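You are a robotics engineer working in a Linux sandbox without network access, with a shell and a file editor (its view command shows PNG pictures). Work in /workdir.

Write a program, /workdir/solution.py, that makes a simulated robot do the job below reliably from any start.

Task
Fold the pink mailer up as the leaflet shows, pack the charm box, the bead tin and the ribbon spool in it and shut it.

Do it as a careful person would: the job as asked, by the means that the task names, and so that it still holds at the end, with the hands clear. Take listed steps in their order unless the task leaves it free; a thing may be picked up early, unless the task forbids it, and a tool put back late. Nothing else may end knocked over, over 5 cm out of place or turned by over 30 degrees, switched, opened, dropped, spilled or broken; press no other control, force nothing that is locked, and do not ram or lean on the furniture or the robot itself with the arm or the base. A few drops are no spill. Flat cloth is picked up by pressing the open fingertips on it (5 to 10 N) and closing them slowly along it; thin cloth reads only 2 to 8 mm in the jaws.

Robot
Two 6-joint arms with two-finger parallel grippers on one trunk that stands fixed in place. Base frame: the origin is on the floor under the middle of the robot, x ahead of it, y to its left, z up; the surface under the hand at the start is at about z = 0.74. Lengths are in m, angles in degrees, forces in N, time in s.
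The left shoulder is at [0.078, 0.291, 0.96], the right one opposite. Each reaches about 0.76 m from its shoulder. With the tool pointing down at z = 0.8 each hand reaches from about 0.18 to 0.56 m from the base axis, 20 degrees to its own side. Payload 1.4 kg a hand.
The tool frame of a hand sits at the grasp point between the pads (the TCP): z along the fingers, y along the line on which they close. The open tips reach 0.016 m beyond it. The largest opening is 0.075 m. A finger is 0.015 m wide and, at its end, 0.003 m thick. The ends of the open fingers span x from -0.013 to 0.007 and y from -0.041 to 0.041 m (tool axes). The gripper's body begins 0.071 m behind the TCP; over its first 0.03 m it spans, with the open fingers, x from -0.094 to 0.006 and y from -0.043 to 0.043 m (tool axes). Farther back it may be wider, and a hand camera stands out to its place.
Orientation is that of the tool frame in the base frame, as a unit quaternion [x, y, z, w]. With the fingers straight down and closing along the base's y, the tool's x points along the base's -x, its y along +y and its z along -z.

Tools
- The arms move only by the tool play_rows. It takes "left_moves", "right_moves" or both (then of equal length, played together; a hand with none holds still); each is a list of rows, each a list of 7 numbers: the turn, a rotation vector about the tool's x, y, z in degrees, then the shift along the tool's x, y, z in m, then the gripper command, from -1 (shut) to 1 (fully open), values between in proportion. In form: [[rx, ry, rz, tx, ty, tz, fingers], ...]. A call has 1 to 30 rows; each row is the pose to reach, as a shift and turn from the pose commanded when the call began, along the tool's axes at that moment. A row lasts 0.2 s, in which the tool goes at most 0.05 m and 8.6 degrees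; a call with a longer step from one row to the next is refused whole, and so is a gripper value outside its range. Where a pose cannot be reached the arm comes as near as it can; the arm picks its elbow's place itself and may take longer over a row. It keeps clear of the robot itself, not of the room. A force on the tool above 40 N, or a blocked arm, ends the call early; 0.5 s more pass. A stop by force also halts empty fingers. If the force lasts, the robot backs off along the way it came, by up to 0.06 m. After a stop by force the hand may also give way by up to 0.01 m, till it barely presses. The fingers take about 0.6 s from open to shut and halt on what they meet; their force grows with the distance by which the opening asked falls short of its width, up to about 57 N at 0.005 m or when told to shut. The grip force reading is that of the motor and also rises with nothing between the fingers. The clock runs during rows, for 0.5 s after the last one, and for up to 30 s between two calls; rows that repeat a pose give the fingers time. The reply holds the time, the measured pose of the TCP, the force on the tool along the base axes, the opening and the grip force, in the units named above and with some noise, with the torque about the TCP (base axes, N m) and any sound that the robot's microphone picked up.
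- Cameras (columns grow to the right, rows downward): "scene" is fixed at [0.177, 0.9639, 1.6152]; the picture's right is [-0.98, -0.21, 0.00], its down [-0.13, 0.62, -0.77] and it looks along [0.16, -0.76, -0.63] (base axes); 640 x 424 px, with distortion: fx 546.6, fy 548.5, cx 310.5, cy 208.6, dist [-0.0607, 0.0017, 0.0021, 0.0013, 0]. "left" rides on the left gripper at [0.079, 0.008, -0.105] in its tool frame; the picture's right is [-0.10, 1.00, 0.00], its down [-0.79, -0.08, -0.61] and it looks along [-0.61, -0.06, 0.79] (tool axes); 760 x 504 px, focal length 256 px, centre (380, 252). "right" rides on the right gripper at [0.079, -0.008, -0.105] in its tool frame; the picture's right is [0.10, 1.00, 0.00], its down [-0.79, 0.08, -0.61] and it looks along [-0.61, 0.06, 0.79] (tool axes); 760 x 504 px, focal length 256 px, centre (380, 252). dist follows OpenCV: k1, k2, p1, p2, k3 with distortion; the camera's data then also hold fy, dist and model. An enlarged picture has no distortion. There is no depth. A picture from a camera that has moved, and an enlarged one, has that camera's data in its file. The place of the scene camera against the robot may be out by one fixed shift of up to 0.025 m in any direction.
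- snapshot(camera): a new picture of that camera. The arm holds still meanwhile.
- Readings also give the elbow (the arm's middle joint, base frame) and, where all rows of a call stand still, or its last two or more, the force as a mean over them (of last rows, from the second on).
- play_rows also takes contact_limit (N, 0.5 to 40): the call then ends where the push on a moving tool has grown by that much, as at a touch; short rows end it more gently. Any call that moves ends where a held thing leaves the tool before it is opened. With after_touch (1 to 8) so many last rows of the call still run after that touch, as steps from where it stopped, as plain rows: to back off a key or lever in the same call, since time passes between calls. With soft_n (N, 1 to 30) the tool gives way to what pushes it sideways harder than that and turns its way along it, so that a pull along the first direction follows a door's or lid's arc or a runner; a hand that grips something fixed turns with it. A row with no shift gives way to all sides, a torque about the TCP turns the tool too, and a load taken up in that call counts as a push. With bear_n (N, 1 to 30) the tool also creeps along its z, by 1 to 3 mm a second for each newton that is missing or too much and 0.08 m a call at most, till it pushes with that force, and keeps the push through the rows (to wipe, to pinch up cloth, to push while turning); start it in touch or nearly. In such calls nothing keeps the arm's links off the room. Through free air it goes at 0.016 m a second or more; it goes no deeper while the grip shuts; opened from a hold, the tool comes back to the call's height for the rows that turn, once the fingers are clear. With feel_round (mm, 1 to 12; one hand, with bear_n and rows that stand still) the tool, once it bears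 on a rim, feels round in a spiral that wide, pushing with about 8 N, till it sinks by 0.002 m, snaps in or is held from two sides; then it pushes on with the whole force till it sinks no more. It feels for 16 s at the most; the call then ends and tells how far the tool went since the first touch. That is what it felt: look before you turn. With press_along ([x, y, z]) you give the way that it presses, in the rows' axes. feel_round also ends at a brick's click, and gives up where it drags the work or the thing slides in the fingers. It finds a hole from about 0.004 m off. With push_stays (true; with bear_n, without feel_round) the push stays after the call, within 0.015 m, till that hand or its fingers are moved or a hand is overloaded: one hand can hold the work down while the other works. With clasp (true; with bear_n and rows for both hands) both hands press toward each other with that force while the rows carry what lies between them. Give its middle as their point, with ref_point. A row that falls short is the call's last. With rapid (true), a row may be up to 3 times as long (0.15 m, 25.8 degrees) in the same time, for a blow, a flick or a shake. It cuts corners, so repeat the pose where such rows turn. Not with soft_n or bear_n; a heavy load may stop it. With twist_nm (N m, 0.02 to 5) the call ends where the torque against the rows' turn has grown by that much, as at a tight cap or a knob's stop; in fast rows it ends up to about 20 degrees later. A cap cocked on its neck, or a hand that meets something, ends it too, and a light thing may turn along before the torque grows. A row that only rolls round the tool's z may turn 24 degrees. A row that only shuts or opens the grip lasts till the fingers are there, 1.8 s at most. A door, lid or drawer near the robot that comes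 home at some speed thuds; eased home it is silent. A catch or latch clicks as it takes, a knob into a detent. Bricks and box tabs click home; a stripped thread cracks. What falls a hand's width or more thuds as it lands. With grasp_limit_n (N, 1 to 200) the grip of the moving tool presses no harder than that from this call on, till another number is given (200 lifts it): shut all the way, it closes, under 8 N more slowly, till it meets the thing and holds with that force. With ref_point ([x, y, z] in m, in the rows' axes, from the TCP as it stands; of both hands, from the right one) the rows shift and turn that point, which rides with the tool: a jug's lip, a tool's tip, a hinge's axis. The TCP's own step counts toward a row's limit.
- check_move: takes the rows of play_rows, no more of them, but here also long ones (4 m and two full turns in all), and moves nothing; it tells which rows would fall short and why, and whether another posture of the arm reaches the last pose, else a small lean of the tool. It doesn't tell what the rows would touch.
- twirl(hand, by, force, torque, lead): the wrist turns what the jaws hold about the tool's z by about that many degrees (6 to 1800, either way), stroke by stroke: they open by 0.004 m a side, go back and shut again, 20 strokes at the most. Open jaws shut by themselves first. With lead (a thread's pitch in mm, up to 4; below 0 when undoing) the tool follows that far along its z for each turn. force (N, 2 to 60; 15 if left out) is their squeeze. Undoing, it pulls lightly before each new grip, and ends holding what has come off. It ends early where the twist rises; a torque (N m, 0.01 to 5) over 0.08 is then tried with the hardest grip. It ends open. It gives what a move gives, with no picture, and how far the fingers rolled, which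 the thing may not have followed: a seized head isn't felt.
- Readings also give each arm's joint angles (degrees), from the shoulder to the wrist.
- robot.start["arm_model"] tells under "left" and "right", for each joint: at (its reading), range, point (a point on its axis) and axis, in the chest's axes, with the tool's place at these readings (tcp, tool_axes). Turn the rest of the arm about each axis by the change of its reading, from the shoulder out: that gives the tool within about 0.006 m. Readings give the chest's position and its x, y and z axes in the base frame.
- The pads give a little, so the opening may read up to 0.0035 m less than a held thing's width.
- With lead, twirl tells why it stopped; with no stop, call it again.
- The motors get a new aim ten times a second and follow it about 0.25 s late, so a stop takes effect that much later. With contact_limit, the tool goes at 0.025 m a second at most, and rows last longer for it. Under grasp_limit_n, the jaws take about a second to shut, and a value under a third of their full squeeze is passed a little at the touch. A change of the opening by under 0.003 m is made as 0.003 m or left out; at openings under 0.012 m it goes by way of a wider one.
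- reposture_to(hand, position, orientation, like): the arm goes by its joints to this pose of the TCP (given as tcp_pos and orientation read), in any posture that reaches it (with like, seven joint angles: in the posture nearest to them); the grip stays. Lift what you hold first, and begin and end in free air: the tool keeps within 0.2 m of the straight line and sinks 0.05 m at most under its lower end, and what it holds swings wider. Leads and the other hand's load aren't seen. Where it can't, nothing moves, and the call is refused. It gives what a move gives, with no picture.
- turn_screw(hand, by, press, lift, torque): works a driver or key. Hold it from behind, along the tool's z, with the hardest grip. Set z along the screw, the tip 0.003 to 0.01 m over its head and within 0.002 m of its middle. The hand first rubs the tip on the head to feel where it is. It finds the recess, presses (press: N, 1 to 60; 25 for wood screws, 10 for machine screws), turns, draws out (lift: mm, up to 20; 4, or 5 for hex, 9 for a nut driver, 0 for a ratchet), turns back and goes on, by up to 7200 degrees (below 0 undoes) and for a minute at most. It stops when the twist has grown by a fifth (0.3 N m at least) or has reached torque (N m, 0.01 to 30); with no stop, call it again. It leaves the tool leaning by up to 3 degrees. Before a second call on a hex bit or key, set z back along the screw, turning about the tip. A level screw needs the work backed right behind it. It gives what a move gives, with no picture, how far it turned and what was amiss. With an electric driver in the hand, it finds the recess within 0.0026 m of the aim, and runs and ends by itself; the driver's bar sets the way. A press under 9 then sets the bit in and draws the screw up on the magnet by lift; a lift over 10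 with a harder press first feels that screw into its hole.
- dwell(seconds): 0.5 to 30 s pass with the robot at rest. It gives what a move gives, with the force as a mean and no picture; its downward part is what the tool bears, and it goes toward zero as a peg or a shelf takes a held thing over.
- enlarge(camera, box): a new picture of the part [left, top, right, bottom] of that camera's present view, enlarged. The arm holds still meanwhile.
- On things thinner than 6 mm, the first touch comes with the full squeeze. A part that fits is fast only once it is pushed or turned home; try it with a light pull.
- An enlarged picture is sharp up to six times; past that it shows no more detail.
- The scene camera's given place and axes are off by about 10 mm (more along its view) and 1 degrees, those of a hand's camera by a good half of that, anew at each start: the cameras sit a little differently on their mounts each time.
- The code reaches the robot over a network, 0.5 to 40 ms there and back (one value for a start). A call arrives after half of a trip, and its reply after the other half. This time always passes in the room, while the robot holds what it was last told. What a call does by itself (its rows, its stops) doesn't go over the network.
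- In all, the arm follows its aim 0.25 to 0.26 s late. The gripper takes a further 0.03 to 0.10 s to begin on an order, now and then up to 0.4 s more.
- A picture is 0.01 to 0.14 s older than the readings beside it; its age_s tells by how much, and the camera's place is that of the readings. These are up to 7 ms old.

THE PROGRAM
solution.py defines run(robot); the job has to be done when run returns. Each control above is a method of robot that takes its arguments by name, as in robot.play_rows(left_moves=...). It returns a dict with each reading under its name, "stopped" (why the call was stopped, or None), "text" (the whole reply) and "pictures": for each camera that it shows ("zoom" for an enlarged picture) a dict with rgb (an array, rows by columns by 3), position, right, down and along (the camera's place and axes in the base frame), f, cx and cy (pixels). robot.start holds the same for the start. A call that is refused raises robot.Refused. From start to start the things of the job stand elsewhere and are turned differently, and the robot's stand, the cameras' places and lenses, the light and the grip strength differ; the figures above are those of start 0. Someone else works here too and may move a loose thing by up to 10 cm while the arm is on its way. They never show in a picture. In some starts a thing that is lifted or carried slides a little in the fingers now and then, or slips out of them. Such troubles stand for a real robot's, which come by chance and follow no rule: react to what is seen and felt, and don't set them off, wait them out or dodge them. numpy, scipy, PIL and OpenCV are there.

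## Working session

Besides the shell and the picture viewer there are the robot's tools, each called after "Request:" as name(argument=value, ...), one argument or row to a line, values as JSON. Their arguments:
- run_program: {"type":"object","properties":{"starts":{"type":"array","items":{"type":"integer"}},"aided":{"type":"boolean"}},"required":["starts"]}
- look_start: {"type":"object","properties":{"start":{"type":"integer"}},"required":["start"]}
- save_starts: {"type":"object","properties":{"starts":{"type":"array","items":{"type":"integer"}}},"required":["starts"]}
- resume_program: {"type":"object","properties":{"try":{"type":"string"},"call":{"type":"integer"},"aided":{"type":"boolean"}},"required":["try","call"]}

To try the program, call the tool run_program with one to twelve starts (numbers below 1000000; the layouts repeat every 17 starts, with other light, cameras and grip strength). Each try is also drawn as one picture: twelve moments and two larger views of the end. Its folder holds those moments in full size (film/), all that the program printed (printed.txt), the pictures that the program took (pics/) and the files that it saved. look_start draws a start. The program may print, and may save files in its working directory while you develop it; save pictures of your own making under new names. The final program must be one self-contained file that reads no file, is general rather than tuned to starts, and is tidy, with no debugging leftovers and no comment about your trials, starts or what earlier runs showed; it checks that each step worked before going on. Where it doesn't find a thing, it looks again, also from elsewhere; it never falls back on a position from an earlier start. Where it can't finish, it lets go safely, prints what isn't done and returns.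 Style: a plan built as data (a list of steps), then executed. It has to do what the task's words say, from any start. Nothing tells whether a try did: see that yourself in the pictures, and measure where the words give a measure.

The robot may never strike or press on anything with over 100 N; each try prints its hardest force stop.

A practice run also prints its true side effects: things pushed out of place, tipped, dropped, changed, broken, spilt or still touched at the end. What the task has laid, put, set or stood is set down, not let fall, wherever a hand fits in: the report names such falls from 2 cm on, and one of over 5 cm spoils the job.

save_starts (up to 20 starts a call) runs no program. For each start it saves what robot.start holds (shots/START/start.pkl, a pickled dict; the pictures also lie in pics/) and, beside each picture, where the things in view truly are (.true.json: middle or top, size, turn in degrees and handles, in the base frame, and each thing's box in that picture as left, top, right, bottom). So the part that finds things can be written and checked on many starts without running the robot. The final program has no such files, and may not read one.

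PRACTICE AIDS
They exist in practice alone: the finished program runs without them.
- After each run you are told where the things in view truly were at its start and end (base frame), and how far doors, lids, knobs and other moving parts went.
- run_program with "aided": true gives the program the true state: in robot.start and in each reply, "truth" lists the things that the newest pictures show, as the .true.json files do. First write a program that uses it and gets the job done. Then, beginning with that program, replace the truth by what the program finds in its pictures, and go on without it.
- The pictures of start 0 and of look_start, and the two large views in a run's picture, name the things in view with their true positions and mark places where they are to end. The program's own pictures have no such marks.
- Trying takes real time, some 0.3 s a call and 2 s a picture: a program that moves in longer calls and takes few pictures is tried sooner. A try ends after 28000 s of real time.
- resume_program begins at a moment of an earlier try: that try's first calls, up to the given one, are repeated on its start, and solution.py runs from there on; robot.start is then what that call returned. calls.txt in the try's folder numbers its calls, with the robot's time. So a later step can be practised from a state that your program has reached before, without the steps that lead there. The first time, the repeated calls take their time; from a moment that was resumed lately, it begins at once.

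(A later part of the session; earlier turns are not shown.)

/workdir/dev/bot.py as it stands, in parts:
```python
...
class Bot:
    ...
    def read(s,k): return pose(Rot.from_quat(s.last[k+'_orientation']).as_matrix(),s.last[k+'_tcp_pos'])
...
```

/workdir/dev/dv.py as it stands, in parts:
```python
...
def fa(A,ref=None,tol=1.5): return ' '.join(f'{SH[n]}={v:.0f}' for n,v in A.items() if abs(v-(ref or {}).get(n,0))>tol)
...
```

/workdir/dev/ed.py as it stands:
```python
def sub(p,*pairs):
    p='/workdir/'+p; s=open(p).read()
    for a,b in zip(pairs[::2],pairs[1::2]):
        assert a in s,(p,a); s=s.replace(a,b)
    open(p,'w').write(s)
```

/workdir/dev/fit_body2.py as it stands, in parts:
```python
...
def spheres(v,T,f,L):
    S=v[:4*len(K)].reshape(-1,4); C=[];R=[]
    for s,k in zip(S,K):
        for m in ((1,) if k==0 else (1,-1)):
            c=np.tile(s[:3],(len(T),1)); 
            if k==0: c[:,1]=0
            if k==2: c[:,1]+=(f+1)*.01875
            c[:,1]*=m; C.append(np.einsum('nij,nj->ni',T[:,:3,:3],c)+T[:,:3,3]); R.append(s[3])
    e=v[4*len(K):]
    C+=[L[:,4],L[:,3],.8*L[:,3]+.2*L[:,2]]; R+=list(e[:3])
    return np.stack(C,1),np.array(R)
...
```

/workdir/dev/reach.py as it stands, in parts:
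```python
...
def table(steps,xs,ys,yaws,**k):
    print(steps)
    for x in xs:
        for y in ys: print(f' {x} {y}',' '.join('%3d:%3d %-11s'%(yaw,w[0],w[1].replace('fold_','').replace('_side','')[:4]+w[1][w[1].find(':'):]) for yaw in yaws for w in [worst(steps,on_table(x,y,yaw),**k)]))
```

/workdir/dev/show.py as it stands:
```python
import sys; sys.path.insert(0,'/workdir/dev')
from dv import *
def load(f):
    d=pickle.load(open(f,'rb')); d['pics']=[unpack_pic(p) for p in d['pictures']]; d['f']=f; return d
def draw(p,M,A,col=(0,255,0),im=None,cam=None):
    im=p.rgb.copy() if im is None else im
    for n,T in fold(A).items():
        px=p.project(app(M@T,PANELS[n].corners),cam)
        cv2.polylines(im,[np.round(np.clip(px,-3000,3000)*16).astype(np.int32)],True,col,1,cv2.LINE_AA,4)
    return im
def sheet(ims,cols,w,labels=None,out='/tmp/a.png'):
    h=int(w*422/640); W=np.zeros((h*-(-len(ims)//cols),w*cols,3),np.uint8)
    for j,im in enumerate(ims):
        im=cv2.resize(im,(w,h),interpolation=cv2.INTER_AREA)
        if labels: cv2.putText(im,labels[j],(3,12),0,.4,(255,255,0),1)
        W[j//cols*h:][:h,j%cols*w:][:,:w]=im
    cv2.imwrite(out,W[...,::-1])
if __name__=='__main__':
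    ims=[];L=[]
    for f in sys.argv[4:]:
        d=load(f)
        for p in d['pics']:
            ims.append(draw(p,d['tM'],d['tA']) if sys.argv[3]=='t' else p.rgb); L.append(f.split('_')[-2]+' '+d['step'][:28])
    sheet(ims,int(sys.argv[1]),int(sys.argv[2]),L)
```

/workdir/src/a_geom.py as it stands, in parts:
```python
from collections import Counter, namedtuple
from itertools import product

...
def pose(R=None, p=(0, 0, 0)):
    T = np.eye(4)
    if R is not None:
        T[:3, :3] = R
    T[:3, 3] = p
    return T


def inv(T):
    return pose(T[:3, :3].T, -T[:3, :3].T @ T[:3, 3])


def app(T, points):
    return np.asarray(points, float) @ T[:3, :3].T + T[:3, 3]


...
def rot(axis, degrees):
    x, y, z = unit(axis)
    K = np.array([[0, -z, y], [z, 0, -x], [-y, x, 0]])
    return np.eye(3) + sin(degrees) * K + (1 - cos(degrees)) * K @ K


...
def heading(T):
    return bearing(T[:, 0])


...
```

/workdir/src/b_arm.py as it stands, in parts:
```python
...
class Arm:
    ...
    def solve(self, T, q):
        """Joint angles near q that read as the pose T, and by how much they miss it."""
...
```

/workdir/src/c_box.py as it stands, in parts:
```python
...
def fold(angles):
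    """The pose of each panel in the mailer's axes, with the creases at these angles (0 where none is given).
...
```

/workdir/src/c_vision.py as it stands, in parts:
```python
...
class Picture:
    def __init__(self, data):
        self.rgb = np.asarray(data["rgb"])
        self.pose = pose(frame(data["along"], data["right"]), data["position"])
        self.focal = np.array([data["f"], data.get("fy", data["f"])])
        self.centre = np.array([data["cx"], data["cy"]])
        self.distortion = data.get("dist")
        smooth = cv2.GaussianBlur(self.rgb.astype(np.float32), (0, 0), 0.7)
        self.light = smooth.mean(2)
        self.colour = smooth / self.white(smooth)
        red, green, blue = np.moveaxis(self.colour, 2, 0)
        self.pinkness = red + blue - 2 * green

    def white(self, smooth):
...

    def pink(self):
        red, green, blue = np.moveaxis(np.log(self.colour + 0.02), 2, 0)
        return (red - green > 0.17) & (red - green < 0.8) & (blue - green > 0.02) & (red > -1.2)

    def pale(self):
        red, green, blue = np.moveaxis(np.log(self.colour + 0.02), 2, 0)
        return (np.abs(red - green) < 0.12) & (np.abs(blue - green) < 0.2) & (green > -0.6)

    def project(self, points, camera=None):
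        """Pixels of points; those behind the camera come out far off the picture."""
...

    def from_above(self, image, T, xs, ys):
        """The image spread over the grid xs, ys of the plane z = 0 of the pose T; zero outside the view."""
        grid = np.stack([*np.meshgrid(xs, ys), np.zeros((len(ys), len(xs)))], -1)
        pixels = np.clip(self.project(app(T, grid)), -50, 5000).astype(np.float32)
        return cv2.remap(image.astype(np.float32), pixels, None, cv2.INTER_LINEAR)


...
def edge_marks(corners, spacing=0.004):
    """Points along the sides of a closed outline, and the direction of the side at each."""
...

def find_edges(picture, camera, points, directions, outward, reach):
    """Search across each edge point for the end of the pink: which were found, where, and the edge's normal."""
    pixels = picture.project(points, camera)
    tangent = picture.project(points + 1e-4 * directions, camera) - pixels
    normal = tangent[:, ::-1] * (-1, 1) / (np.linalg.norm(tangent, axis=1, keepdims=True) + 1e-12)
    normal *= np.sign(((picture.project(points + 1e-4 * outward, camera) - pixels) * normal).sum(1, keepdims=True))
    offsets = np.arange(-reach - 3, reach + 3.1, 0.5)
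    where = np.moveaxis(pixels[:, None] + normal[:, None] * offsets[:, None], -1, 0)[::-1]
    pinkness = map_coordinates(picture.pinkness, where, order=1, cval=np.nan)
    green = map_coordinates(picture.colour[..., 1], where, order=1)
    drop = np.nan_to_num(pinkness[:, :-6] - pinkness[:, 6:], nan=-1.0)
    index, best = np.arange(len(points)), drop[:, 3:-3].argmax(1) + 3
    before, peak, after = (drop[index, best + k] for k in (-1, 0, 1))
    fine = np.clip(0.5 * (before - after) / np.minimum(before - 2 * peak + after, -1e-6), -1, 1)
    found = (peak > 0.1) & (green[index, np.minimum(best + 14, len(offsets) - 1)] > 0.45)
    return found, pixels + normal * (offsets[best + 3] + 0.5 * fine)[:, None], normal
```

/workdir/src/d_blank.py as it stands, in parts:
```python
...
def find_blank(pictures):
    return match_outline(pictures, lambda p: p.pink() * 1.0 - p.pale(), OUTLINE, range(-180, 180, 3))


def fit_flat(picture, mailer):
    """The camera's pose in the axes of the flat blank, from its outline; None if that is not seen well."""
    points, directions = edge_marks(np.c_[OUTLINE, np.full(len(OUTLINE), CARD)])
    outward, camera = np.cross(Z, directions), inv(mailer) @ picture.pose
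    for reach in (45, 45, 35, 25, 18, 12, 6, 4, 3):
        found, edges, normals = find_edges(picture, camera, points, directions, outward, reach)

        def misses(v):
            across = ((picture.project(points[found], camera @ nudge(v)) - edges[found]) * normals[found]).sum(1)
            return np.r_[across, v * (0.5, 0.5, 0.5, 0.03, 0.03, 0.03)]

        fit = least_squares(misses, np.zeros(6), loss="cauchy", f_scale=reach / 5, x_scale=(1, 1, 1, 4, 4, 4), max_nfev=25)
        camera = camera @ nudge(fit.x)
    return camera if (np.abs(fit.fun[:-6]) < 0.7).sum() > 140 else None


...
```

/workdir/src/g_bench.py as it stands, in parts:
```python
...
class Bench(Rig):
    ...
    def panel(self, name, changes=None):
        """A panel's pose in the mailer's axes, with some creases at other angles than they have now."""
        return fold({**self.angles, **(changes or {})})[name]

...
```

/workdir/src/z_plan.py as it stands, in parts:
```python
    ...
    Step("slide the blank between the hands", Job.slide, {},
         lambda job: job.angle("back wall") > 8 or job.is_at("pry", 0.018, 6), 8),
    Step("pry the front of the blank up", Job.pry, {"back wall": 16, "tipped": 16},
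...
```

View /tmp/a.png

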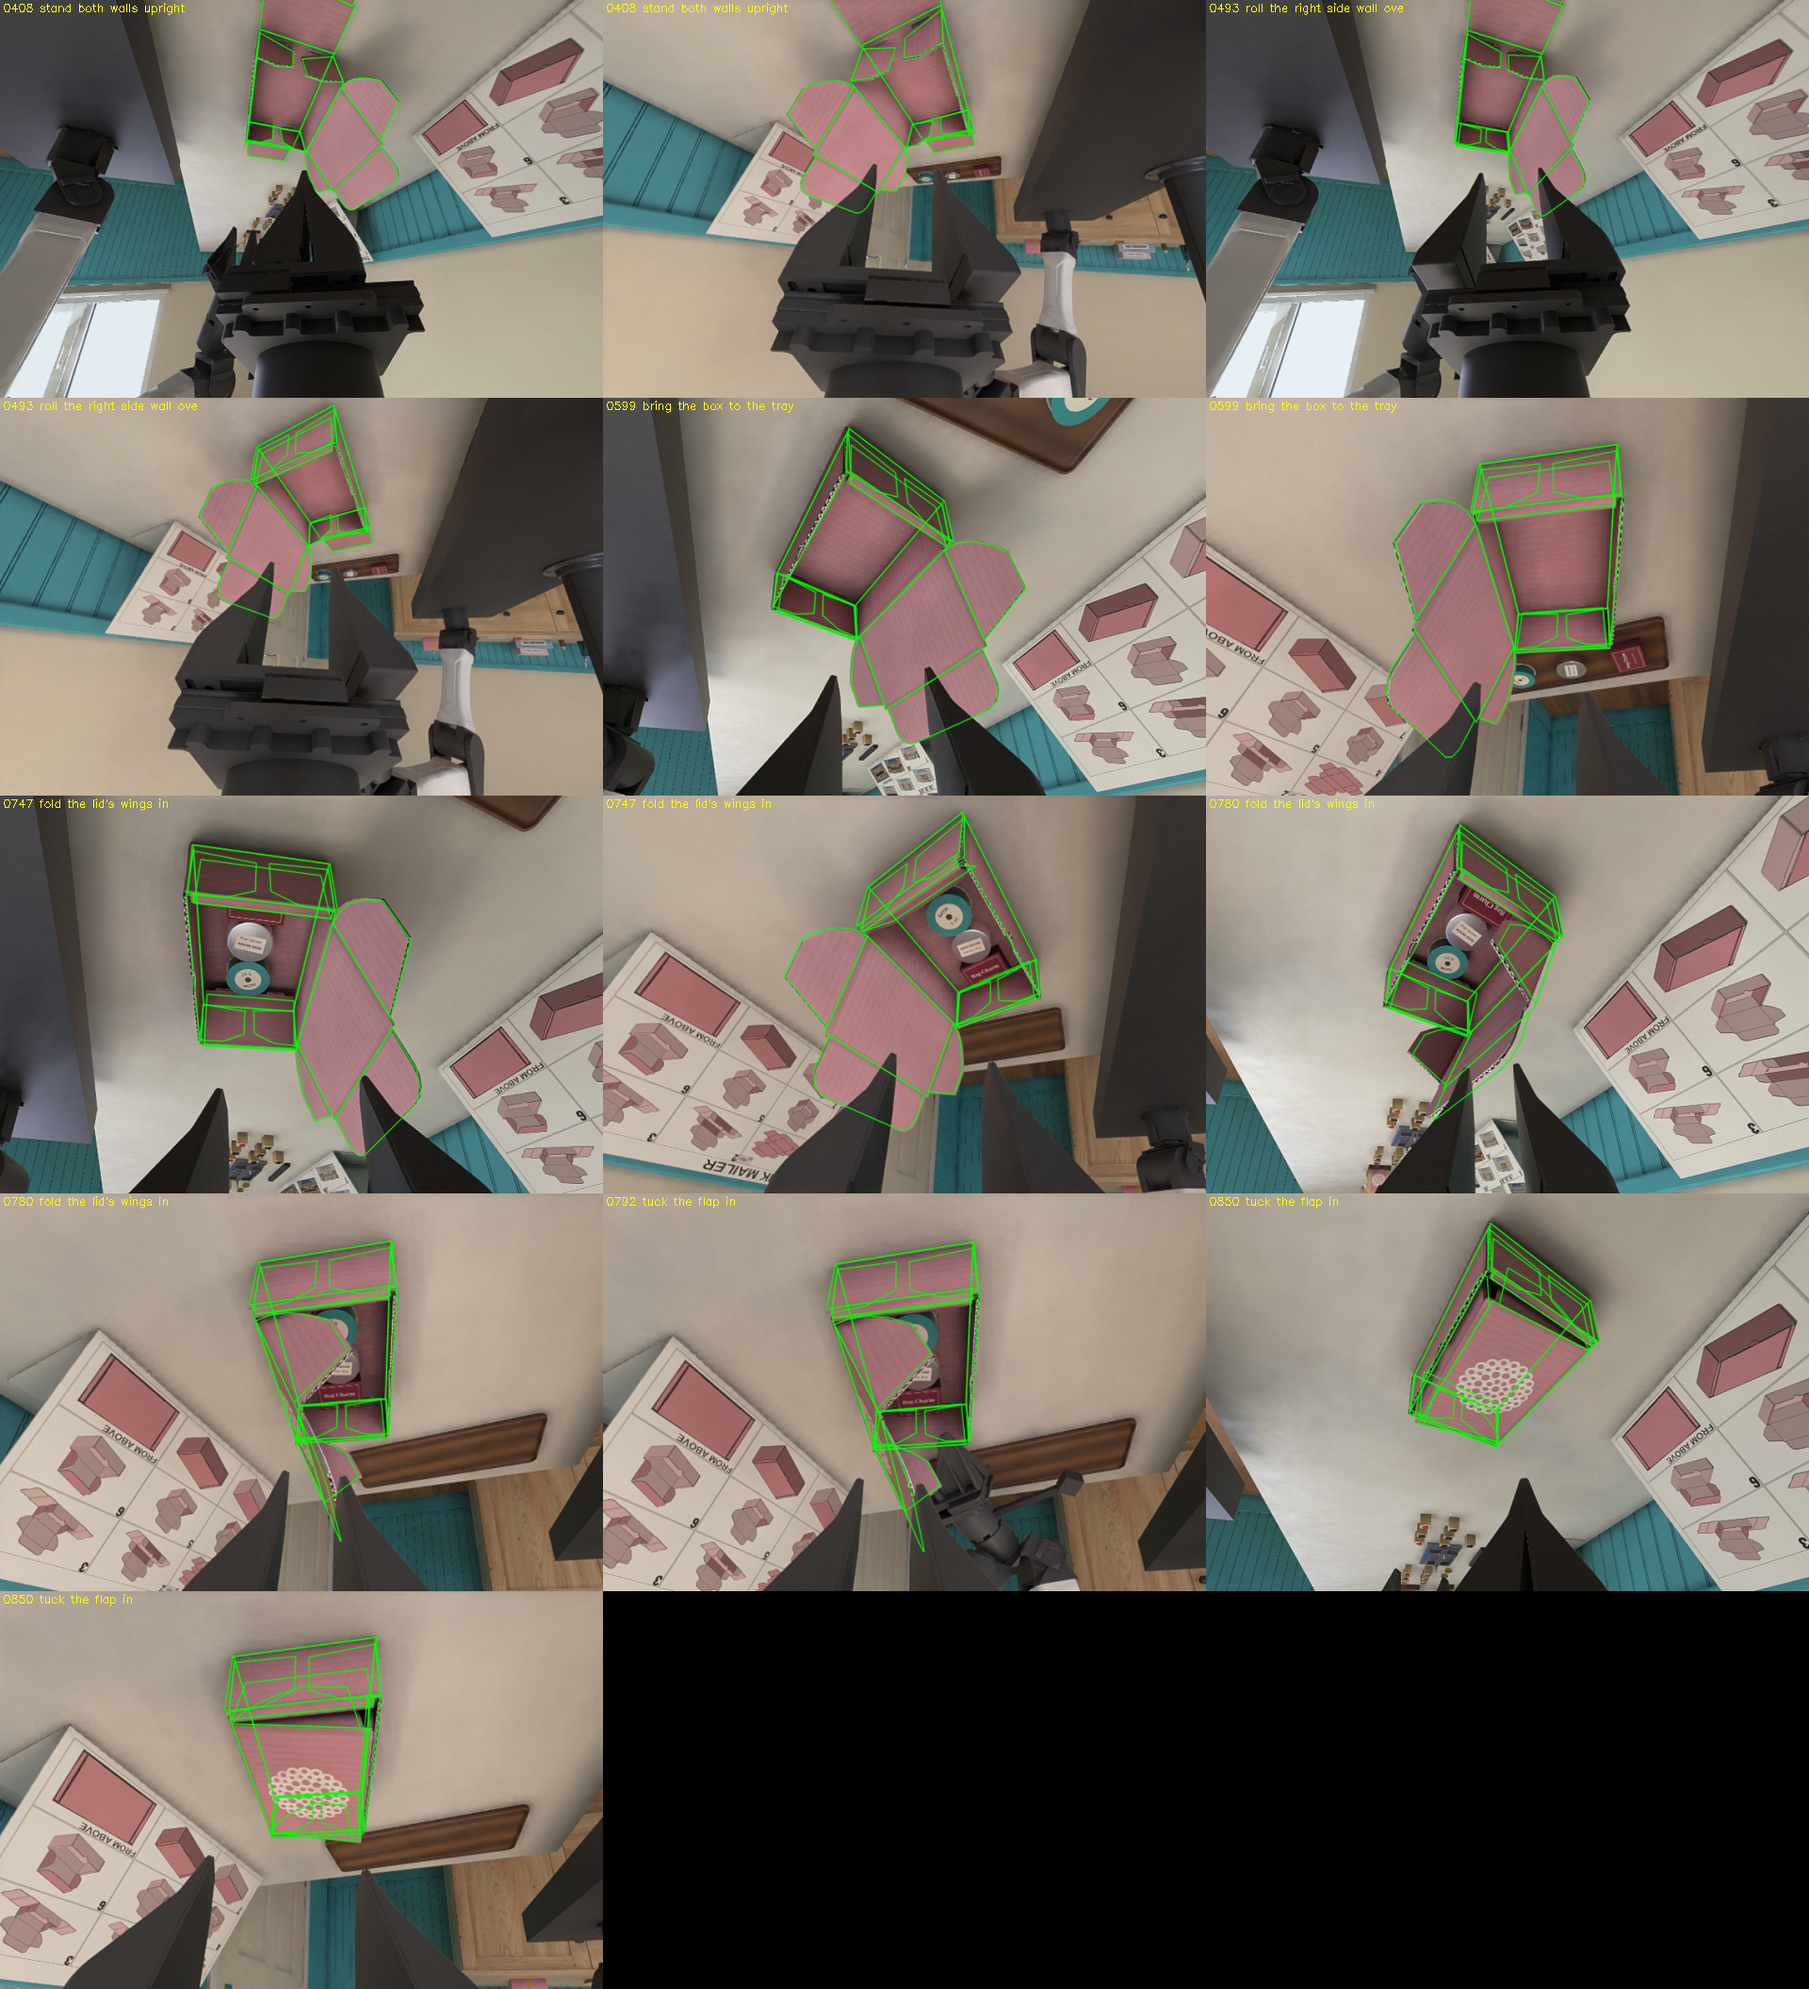

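```bash
cd /workdir; export OMP_NUM_THREADS=1; cat > /tmp/c.py <<'E'
import sys; sys.path.insert(0,'/workdir/dev')
from show import *
H=[]
for run in ('083_start8','083_start14','078_start3','083_start4'):
  I=[];O=[]
  for f in sorted(glob.glob(f'runs/{run}/data_*_box.pkl'))[::2]:
    d=load(f)
    for p in d['pics']:
        m=np.zeros(p.light.shape,np.uint8)
        for n,T in fold(d['tA']).items():
            cv2.fillPoly(m,[np.round(np.clip(p.project(app(d['tM']@T,PANELS[n].corners)),-3000,3000)).astype(np.int32)],1)
        L=np.log(p.colour+.02); F=np.stack([L[...,0]-L[...,1],L[...,2]-L[...,1],L[...,0]],-1)
        I.append(F[cv2.erode(m,np.ones((7,7)))>0][::5]); O.append(F[(cv2.dilate(m,np.ones((61,61)))>0)&(cv2.dilate(m,np.ones((7,7)))==0)][::5])
  I=np.vstack(I);O=np.vstack(O); row=[]
  for j,r in ((1,(-.6,.6)),(2,(-2.6,.6))):
    h=[np.log1p(np.histogram2d(A[:,j],A[:,0],(200,280),(r,(-.2,1.2)))[0])[::-1] for A in (I,O)]
    im=np.clip(np.stack([h[0],h[1],h[1]],-1)*55,0,255).astype(np.uint8)
    for a in np.arange(0,1.2,.2): im[::4,int((a+.2)/1.4*280)]=120
    for b in ((-.4,-.2,0,.2,.4) if j==1 else (-2,-1.5,-1,-.5,0)): im[199-int((b-r[0])/(r[1]-r[0])*200),::4]=120
    row.append(im)
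  H.append(np.vstack(row))
cv2.imwrite('/tmp/a.png',np.hstack(H)[...,::-1])
E
python3 /tmp/c.py
```

```text
(no output)
```

View /tmp/a.png

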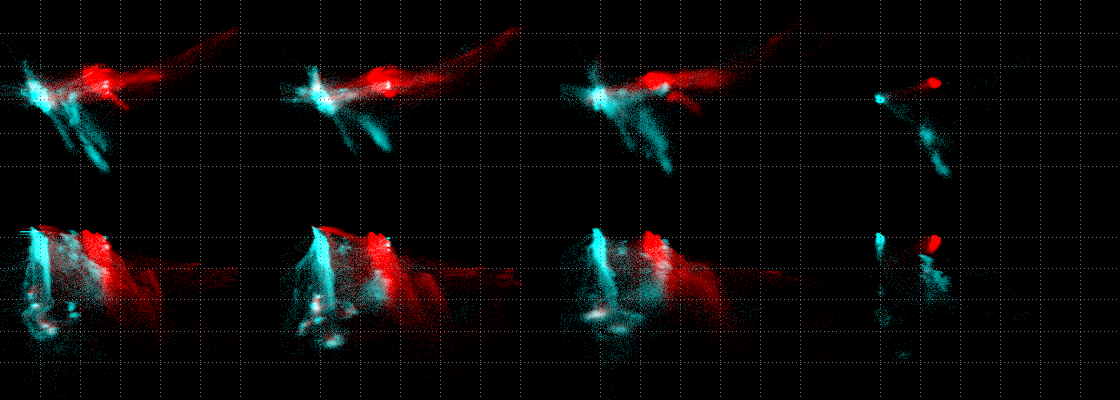

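```bash
cd /workdir; export OMP_NUM_THREADS=1; python3 - <<'E'
import sys; sys.path.insert(0,'dev')
from ed import sub
s=open('src/c_vision.py').read()
a=s.index('def find_edges'); s=s[:a]+'''def across_edges(picture, points, directions, outward, camera=None):
    """The pixels of edge points, and the outward normal of the edge at each."""
    pixels = picture.project(points, camera)
    tangent = picture.project(points + 1e-4 * directions, camera) - pixels
    normals = tangent[:, ::-1] * (-1, 1) / (np.linalg.norm(tangent, axis=1, keepdims=True) + 1e-12)
    return pixels, normals * np.sign(((picture.project(points + 1e-4 * outward, camera) - pixels) * normals).sum(1, keepdims=True))


def profiles(image, pixels, normals, offsets):
    """The image's values at these offsets along each normal; not a number outside the picture."""
    return map_coordinates(image, np.moveaxis(pixels[:, None] + normals[:, None] * offsets[:, None], -1, 0)[::-1], order=1, cval=np.nan)


def summit(rows):
    """For each row: the index of its highest value, between the samples, and that value."""
    rows = np.nan_to_num(rows, nan=-1.0)
    index, best = np.arange(len(rows)), rows[:, 1:-1].argmax(1) + 1
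    before, peak, after = (rows[index, best + k] for k in (-1, 0, 1))
    return best + np.clip(0.5 * (before - after) / np.minimum(before - 2 * peak + after, -1e-6), -1, 1), peak


def pink_ends(picture, pixels, normals, reach):
    """Search along each normal for the end of the pink against something light: whether it is found, and how far out."""
    pinkness = profiles(picture.pinkness, pixels, normals, np.arange(-reach - 2, reach + 2.1, 0.5))
    index, drop = summit(pinkness[:, :-6] - pinkness[:, 6:])
    offsets = 0.5 * index - reach - 0.5
    behind = profiles(picture.colour[..., 1], pixels + normals * offsets[:, None], normals, np.array([4.0]))[:, 0]
    return (drop > 0.1) & (behind > 0.45), offsets


'''
s=s.replace('''        red, green, blue = np.moveaxis(self.colour, 2, 0)
        self.pinkness = red + blue - 2 * green
''','''        self.shade = np.log(self.colour + 0.02)
        self.pinkness = self.colour @ np.float32([1, -2, 1])
''').replace('''    def pink(self):
        red, green, blue = np.moveaxis(np.log(self.colour + 0.02), 2, 0)
        return (red - green > 0.17) & (red - green < 0.8) & (blue - green > 0.02) & (red > -1.2)
''','''    def card(self):
        """From 1 where it is pink to -1 where it is not; 0 where it is dark, as the robot's hands are."""
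        vote = np.clip((self.shade @ np.float32([1, -2, 1]) - 0.18) / 0.07, -1, 1)
        return np.where((vote < 0) & (self.shade[..., 1] < -0.75) | (self.shade[..., 0] < -1.7), 0, vote)
''').replace("np.moveaxis(np.log(self.colour + 0.02), 2, 0)","np.moveaxis(self.shade, 2, 0)")
open('src/c_vision.py','w').write(s)
sub('src/d_blank.py',"lambda p: p.pink() * 1.0 - p.pale()","Picture.card",
'''        found, edges, normals = find_edges(picture, camera, points, directions, outward, reach)
''','''        pixels, normals = across_edges(picture, points, directions, outward, camera)
        found, offsets = pink_ends(picture, pixels, normals, reach)
        edges = pixels + normals * offsets[:, None]
''')
E
cat > src/e_track.py <<'E'
# ---------------------------------------------------------------- following the mailer as it is folded

NAMES = list(PANELS)
CORNERS = np.array([np.pad(panel.corners, ((0, 8 - len(panel.corners)), (0, 0)), "edge") for panel in PANELS.values()])
INWARD = np.cross(Z, np.roll(CORNERS, -1, axis=1) - CORNERS)
MARKS = [edge_marks(panel.corners, 0.006) for panel in PANELS.values()]
MARK_POINTS, MARK_DIRECTIONS = (np.vstack(part) for part in zip(*MARKS))
MARK_PANELS = np.repeat(range(len(NAMES)), [len(points) for points, _ in MARKS])


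def hangs_from(name, crease):
    return name is not None and (name == crease or hangs_from(PANELS[name].parent, crease))


HANGS_FROM = np.array([[hangs_from(name, crease) for crease in NAMES] for name in NAMES])


class Shape:
    """A state of the mailer. While it is tipped, its back wall lies on the table."""

    def __init__(self, M, angles):
        self.M, self.angles = M, {name: angles.get(name, 0.0) for name in NAMES[1:]}
        self.tipped = angles.get("tipped", 0) > 0
        self.angles["tipped"] = max(self.angles["back wall"], 1e-3) * self.tipped
        self.poses = M @ np.array(list(fold(self.angles).values()))

    def bent(self, changes):
        return Shape(self.M, {**self.angles, **changes})

    def moved(self, x, y, yaw):
        other = copy(self)
        other.M = self.M @ pose(rot(Z, yaw), (x, y, 0))
        other.poses = other.M @ inv(self.M) @ self.poses
        return other

    def first_hit(self, eye, points):
        """For the line of sight through each point: the first panel on it, and how far behind the point that is."""
        turns = self.poses[:, :3, :3]
        eyes, rays = (eye - self.poses[:, None, :3, 3]) @ turns, (points - eye) @ turns
        share = -eyes[..., 2] / (rays[..., 2] + 1e-12)
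        sides = (eyes + share[..., None] * rays) @ INWARD.transpose(0, 2, 1) - (CORNERS * INWARD).sum(2)[:, None]
        share = np.where((sides >= 0).all(2) & (share > 0), share, np.inf)
        return share.argmin(0), (share.min(0) - 1) * np.linalg.norm(points - eye, axis=1)

    def edges(self, picture):
        """The edge points that the camera should see: panel, place, pixel, outward normal, and whether no card is behind."""
        eye, turns, origins = picture.pose[:3, 3], self.poses[MARK_PANELS, :3, :3], self.poses[MARK_PANELS, :3, 3]
        faces = turns[..., 2] * np.sign(((eye - origins) * turns[..., 2]).sum(1, keepdims=True))
        points = np.einsum("nij,nj->ni", turns, MARK_POINTS) + origins + faces * CARD / 2
        directions = np.einsum("nij,nj->ni", turns, MARK_DIRECTIONS)
        outward = np.cross(points - eye, directions)
        outward *= np.sign((outward * np.cross(directions, turns[..., 2])).sum(1, keepdims=True))
        outward /= np.linalg.norm(outward, axis=1, keepdims=True) + 1e-12
        beside, gap = self.first_hit(eye, points + 0.003 * outward)
        level = (np.abs((self.poses[beside, :3, 2] * faces).sum(1)) > 0.85) & (gap < 0.015)
        pixels, normals = across_edges(picture, points, directions, outward)
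        shown = ((pixels > 4) & (pixels < np.array(picture.light.shape[::-1]) - 5)).all(1)
        shown &= (self.first_hit(eye, points)[1] > -0.002) & ~level & (gap > -0.004)
        return MARK_PANELS[shown], points[shown], pixels[shown], normals[shown], np.isinf(gap[shown])

    def twists(self, panels, points):
        """How fast the points move with each of: x and y (mm), the heading and the creases' angles (degrees)."""
        axes, pivots, carried = -self.poses[:, :3, 1], self.poses[:, :3, 3], HANGS_FROM[panels] * 1.0
        axes[0], pivots = Z, np.vstack([self.M[:3, 3], pivots[1:]])
        carried[:, NAMES.index("back wall")] -= self.tipped
        turns = np.cross(axes, points[:, None] - pivots) * carried[..., None] * np.pi / 180
        return np.concatenate([np.broadcast_to(self.M[:3, :2].T / 1000, (len(points), 2, 3)), turns], axis=1)


class View:
    """A picture, made ready to be compared with shapes of the mailer that lie about at M."""

    def __init__(self, picture, M):
        self.picture, self.card = picture, picture.card().astype(np.float32)
        self.small = cv2.resize(self.card, None, fx=0.5, fy=0.5, interpolation=cv2.INTER_AREA)
        self.scale = picture.focal[0] / max(app(inv(picture.pose), app(M, 0.04 * Z))[2], 0.1)   # pixels to the metre

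    def cover(self, shape):
        """Square centimetres of pink within the shape's silhouette, less those of other colours."""
        corners = self.picture.project(CORNERS @ shape.poses[:, :3, :3].transpose(0, 2, 1) + shape.poses[:, None, :3, 3])
        mask = np.zeros(self.small.shape, np.uint8)
        for polygon in np.round(np.clip(corners - 0.5, -4000, 4000) * 4).astype(np.int32):
            cv2.fillConvexPoly(mask, polygon, 1, shift=3)
        return self.small[mask > 0].sum() * (200 / self.scale) ** 2

    def contrast(self, pixels, normals, reach):
        """The change of shade across each normal, at offsets up to reach; none where a dark hand may be in the way."""
        offsets = np.arange(-reach - 1.5, reach + 1.6, 0.5)
        shade = profiles(self.picture.shade[..., 1], pixels, normals, offsets)
        known = profiles(self.card, pixels, normals, np.array([-3.0, 3.0])).any(1)
        return np.abs(shade[:, 4:] - shade[:, :-4]), known

    def support(self, shape):
        """The cover, and the centimetres of the shape's edges that show in the picture less those that do not."""
        _, _, pixels, normals, _ = shape.edges(self.picture)
        contrast, known = self.contrast(pixels, normals, 1)
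        return self.cover(shape) + 0.6 * (np.clip(np.nan_to_num(contrast).max(1)[known] / 0.12, 0, 1) - 0.55).sum()

    def agreement(self, shape, slack):
        """For each point of the silhouette that can be judged, whether the pink ends within the slack of it."""
        _, points, pixels, normals, outer = shape.edges(self.picture)
        depth = app(inv(self.picture.pose), points)[:, 2:]
        inside, outside = profiles(self.card, pixels, normals * self.picture.focal[0] / depth, np.array([-slack, slack]))[outer].T
        within, beyond = (shape.first_hit(self.picture.pose[:3, 3], self.picture.points(pixels, depth, normals * s))[1][outer]
                          for s in (-slack, slack))
        judged = (np.abs(inside) > 0.5) & (np.abs(outside) > 0.5) & np.isfinite(within) & np.isinf(beyond)
        return (inside > outside)[judged] & (inside * outside < 0)[judged]

    def misses(self, shape, reach):
        """How far (mm) the picture's edges lie from the shape's, and how that changes with the shape."""
        panels, points, pixels, normals, outer = shape.edges(self.picture)
        span = max(2, round(reach * self.scale))
        found, offsets = pink_ends(self.picture, pixels, normals, span)
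        if reach < 0.006:
            contrast, known = self.contrast(pixels, normals, span)
            index, peak = summit(contrast)
            found, offsets = np.where(outer, found, known & (peak > 0.08)), np.where(outer, offsets, 0.5 * index - span - 0.5)
        else:
            found &= outer
        slopes = np.stack([((self.picture.project(points + 1e-4 * axis) - pixels) * normals).sum(1) for axis in (X, Y, Z)], 1) / 1e-4
        size = np.linalg.norm(slopes, axis=1) / 1000 + 1e-9
        return (offsets / size)[found], np.einsum("nki,ni->nk", shape.twists(panels, points), slopes / size[:, None])[found]


def refine(views, shape, leeway, reaches):
    """Draw the shape's edges on to those in the pictures; each of its measures may change by about its leeway."""
    change = np.zeros(len(leeway))
    for reach in reaches:
        misses, slopes = (np.concatenate(part) for part in zip(*(view.misses(shape, reach) for view in views)))
        step, noise = np.zeros(len(leeway)), 1.5 + 300 * reach
        for _ in range(5):
            weights = 1 / (noise ** 2 + 9 * (misses - slopes @ step) ** 2)
            step = np.linalg.solve(slopes.T * weights @ slopes + np.diag(leeway ** -2.0), slopes.T * weights @ misses - change / leeway ** 2)
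        change += step
        shape = shape.moved(*step[:3] / (1000, 1000, 1)).bent({n: shape.angles[n] + d for n, d in zip(NAMES[1:], step[3:])})
    return shape


def settle(views, shape, steps):
    """Shift and turn the shape, by ever smaller steps, for as long as it covers more pink."""
    def cover(shape):
        return sum(view.cover(shape) for view in views)

    for step in steps:
        for _ in range(8):
            best = max([shape] + [shape.moved(*way * (step, step, 400 * step)) for way in np.r_[np.eye(3), -np.eye(3)]], key=cover)
            if best is shape:
                break
            shape = best
    return shape


def track(pictures, M, angles, outcome):
    """The mailer's pose and angles, and the share of its silhouette that the pictures bear out.
    It was last at M with these angles; since then the creases in outcome were meant to take the angles given there."""
    views, meant = [View(picture, M) for picture in pictures], {**angles, **outcome}
    creases = [name for name in NAMES[1:] if name in outcome]
    leeway = np.array([15, 15, 6] + [10 if name in outcome else 4 for name in NAMES[1:]])

    def merit(shape):
        return sum(view.support(shape) for view in views) - 0.03 * sum(abs(shape.angles[n] - meant.get(n, 0)) for n in NAMES[1:])

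    def agreement(shape):
        agreed = np.concatenate([view.agreement(shape, 0.004) for view in views])
        return agreed.sum() / (len(agreed) + 2)

    def fitted(shape, creases):
        shape = settle(views, shape, (0.016, 0.008, 0.004))
        for name in creases:
            ends = angles.get(name, 0), meant.get(name, 0)
            shape = max([shape] + [shape.bent({name: a}) for a in np.arange(min(ends) - 20, max(ends) + 32, 4)], key=merit)
        return refine(views, shape, leeway, (0.02, 0.012, 0.008, 0.005, 0.004, 0.003, 0.003))

    starts = [Shape(M, meant), Shape(M, angles)][:1 + bool(outcome)]
    best = max((fitted(shape, creases) for shape in starts), key=merit)
    if agreement(best) < 0.9:
        grid = list(product(*[np.linspace(-0.12, 0.12, 9)] * 2, range(-45, 46, 15)))
        starts = [max((shape.moved(*way) for way in grid), key=lambda s: sum(view.cover(s) for view in views)) for shape in starts]
        best = max([best] + [fitted(shape, creases) for shape in starts], key=merit)
    if agreement(best) < 0.9:
        best = max(best, fitted(best, NAMES[1:]), key=merit)
    return best.M, best.angles, agreement(best)


def in_place(picture, M, angles):
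    agreed = View(picture, M).agreement(Shape(M, angles), 0.008)
    return (~agreed).sum() < 4 + 0.25 * len(agreed)


E
python3 - <<'E'
import sys; sys.path.insert(0,'/workdir/dev')
from ed import sub
sub('src/a_geom.py','from itertools','from copy import copy\nfrom itertools')
sub('src/c_vision.py','''    def from_above(''','''    def points(self, pixels, depth, aside=0.0):
        """The points at this depth behind pixels of a picture without distortion, shifted aside along its axes."""
        return app(self.pose, np.c_[(pixels - self.centre) / self.focal * depth + aside, depth])

    def from_above(''')
E
cat > dev/tt.py <<'E'
import sys; sys.path.insert(0,'/workdir/dev')
from show import *
ims=[];L=[];rng=np.random.default_rng(1); MOVE=float(os.environ.get('MOVE',0)); TOL=float(os.environ.get('TOL',4))
for f in sys.argv[1:]:
    d=load(f)
    if d['tM'] is None: continue
    t=time.time(); M0=d['M']@pose(rot(Z,rng.uniform(-1,1)*MOVE*300),(*(rng.uniform(-1,1,2)*MOVE),0))
    M,A,q=track(d['pics'],M0,d['angles'],d['outcome']); D=inv(d['tM'])@M
    err={n:A.get(n,0)-v for n,v in d['tA'].items() if n in A}
    bad=max(map(abs,err.values()))>TOL or np.linalg.norm(D[:2,3])>.003 or abs(heading(D))>1.2 or q<.9
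    if bad or os.environ.get('ALL'): print(f.split('/')[-2][-7:],f.split('_')[-2],d['step'][:22],len(d['pics']),f'q{q:.2f} {D[0,3]*1000:.1f},{D[1,3]*1000:.1f},{heading(D):.1f}',fa(err,tol=min(TOL,4)),f'{time.time()-t:.1f}s')
    if bad:
        for p in d['pics']: ims.append(draw(p,M,A)); L.append(f.split('_')[-2])
if ims: sheet(ims[:12],3,640,L)
E
ALL=1 python3 dev/tt.py runs/083_start8/data_*_box.pkl
```

```text
_start8 0106 find the mailer 2 q0.89 -2.5,0.5,0.1  1.3s
_start8 0121 slide the blank betwee 2 q0.90 -2.5,0.8,-0.2  1.3s
_start8 0136 slide the blank betwee 2 q0.90 -2.0,-0.6,0.1  1.2s
_start8 0151 slide the blank betwee 2 q0.89 -2.1,-1.5,0.0  1.2s
_start8 0166 slide the blank betwee 2 q0.88 -1.9,-0.5,-0.1  1.2s
_start8 0181 slide the blank betwee 2 q0.89 -1.7,-0.5,-0.1  1.2s
_start8 0212 pry the front of the b 2 q0.90 -0.5,-0.9,0.1  1.9s
_start8 0238 start the back crease 2 q0.90 -0.5,-1.2,-0.1  0.3s
_start8 0262 fold the front wall up 2 q0.93 0.5,-3.6,0.2 RFE=9 0.6s
_start8 0274 fold the back wall up 1 q0.89 0.8,-2.5,0.1  0.7s
_start8 0301 fold the back wall up 2 q0.93 1.4,-2.0,-0.1  0.5s
_start8 0320 turn the mailer square 2 q0.93 -1.1,-0.6,0.3  0.1s
_start8 0332 fold the right ears in 1 q0.91 -1.3,-0.4,0.0  0.0s
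_start8 0344 fold the right ears in 1 q0.89 -1.1,-1.4,0.3 LFE=-12 RBE=4 0.7s
_start8 0367 fold the right ears in 2 q0.92 -1.6,1.4,0.0  0.4s
_start8 0383 fold the left ears in 1 q0.96 -0.9,-1.5,-0.2  0.0s
_start8 0395 fold the left ears in 1 q0.82 -0.9,-0.2,0.1  0.7s
_start8 0414 fold the left ears in 2 q0.85 -1.8,-0.2,0.2  2.4s
_start8 0426 stand both walls uprig 1 q0.99 -1.9,-2.0,0.5 FW=4 0.0s
_start8 0449 stand both walls uprig 2 q0.99 -1.3,0.5,0.2  0.5s
_start8 0463 roll the right side wa 1 q0.93 -1.6,1.7,-0.4 FW=4 0.0s
_start8 0528 roll the right side wa 2 q0.98 -1.0,0.8,0.0 FW=4 RFE=6 RIW=8 RBE=8 1.9s
_start8 0540 roll the left side wal 1 q0.97 0.2,-3.2,0.2  0.0s
_start8 0617 roll the left side wal 2 q0.89 -2.2,-0.1,0.1 FW=5 LWT=-21 LIW=12 LBE=12 5.8s
_start8 0640 bring the box to the t 2 q0.97 -2.2,-0.8,-0.2  0.1s
_start8 0674 pack the charm box 2 q0.98 -2.5,-0.1,-0.4  0.1s
_start8 0708 pack the bead tin 2 q0.98 -2.1,-0.3,-0.3  0.1s
_start8 0742 pack the ribbon spool 2 q0.98 -2.5,-0.2,-0.2  0.1s
_start8 0765 fold the lid's wings i 2 q0.97 -3.5,0.3,0.0  0.1s
_start8 0777 fold the lid's wings i 1 q0.97 -3.2,0.7,0.1  0.1s
_start8 0798 fold the lid's wings i 2 q0.91 -2.1,-1.0,-0.1 LLW=9 1.1s
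_start8 0810 tuck the flap in 1 q0.90 -2.8,-0.5,0.9 FW=5 LWT=-7 LIW=4 RWT=-19 RIW=29 RBE=-5 TF=5 0.8s
_start8 0868 tuck the flap in 2 q0.98 -2.0,0.2,0.1 LWT=-7 LIW=9 RLW=-5 LLW=-5 0.8s
```

```bash
cd /workdir; export OMP_NUM_THREADS=1; (python3 dev/tt.py runs/078_start3/data_*_box.pkl runs/08[0-2]_start3/data_*_box.pkl runs/083_start14/data_*_box.pkl runs/083_start4/data_*box.pkl | awk '{ if ($0 ~ /=/) print}' ; python3 dev/tt.py runs/083_start8/data_0{262,344,414,617,810}_box.pkl >/dev/null)
```

```text
_start3 0256 fold the back wall up 2 q0.89 1.3,-0.6,-0.2 RLW=4 2.7s
_start3 0338 fold the left ears in 1 q0.80 -1.2,0.5,0.2 FW=5 LFE=-4 0.8s
_start3 0350 fold the left ears in 1 q0.78 -0.7,0.8,0.2 FW=4 0.8s
_start3 0369 fold the left ears in 2 q0.88 -0.4,0.6,-0.0 FW=4 2.3s
_start3 0381 stand both walls uprig 1 q0.93 -1.3,-1.5,0.2 FW=4 0.0s
_start3 0418 roll the right side wa 1 q0.95 0.9,-0.0,0.3 FW=4 0.0s
_start3 0489 roll the right side wa 2 q0.98 1.1,-0.2,-0.1 RFE=8 RBE=10 RIW=6 1.8s
_start3 0576 roll the left side wal 2 q0.91 -0.1,-0.5,-0.1 LFE=9 LBE=11 1.9s
_start3 0599 bring the box to the t 2 q0.83 -1.3,0.9,-0.2 RFE=7 LWT=-5 RBE=9 RWT=7 1.5s
_start3 0631 pack the charm box 2 q0.87 -0.8,0.6,-0.2 LIW=8 LWT=-11 RBE=22 RWT=7 LID=4 1.5s
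_start3 0757 fold the lid's wings i 2 q0.92 -0.8,0.6,-0.1 LLW=-48 1.0s
_start3 0769 tuck the flap in 1 q0.96 0.5,3.7,0.4 LWT=-6 0.0s
_start3 0777 tuck the flap in 2 q0.93 -0.6,0.7,0.1 LLW=5 0.8s
_start3 0757 fold the lid's wings i 2 q0.93 -0.9,0.8,0.2 LLW=8 1.0s
_start3 0837 tuck the flap in 2 q0.91 -0.2,1.8,0.2 LIW=12 LWT=-14 LLW=34 0.7s
_start3 0769 tuck the flap in 1 q0.94 -0.3,3.3,-0.0 LWT=-5 0.0s
_start3 0832 tuck the flap in 2 q0.95 -0.4,1.4,0.4 LIW=10 LWT=-10 RLW=-5 TF=10 0.7s
_start3 0853 press the lid home 2 q0.90 -0.7,2.0,0.3 LFE=-4 LIW=-8 RFE=-5 LWT=-20 LBE=-4 RBE=-5 RIW=-16 RWT=-21 LLW=27 TF=-13 2.2s
start14 0125 slide the blank betwee 2 q0.88 -1.8,1.3,-0.4 RFE=-8 1.2s
start14 0140 slide the blank betwee 2 q0.79 -2.3,0.5,-0.3 FW=-5 1.2s
start14 0171 pry the front of the b 2 q0.84 0.0,3.1,-0.5 RFE=-4 1.8s
start14 0197 start the back crease 2 q0.88 -0.6,0.6,0.0 FW=-8 2.0s
start14 0260 fold the back wall up 2 q0.84 0.1,-1.4,-0.3 RLW=-7 TF=6 2.5s
start14 0291 fold the right ears in 1 q0.89 0.7,-1.8,0.2 LFE=-12 ROW=7 0.7s
start14 0354 fold the left ears in 1 q0.89 -2.5,2.0,-0.0 FW=4 0.7s
start14 0493 roll the right side wa 2 q0.98 0.2,0.7,-0.1 RBE=10 RIW=-8 RWT=19 RFE=11 1.7s
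start14 0576 roll the left side wal 2 q0.80 -3.2,-0.0,-0.3 LBE=13 FW=7 LWT=-7 LFE=4 5.0s
start14 0747 fold the lid's wings i 2 q0.97 -0.5,1.1,0.4 RIW=28 0.1s
start14 0780 fold the lid's wings i 2 q0.90 -3.6,-0.1,-0.0 LBE=20 FW=5 LWT=5 RBE=-7 3.5s
start14 0792 tuck the flap in 1 q0.91 1.3,2.2,-0.3 LWT=-6 0.0s
start14 0850 tuck the flap in 2 q0.88 -1.5,-0.8,0.1 LWT=-11 LIW=10 LLW=-6 RLW=-19 RIW=-14 RWT=-8 TF=-11 3.0s
start14 0871 press the lid home 2 q0.90 -2.6,-0.5,-0.1 LWT=-8 LFE=-4 RBE=-5 LIW=-19 LLW=24 RLW=9 RIW=24 RWT=-5 TF=-9 RFE=-5 2.2s
start14 0892 press the lid home 2 q0.90 -2.3,-0.5,-0.2 LWT=-9 LFE=-4 RBE=-5 LIW=-20 LLW=25 RLW=9 RWT=16 TF=-9 RFE=-5 2.3s
```

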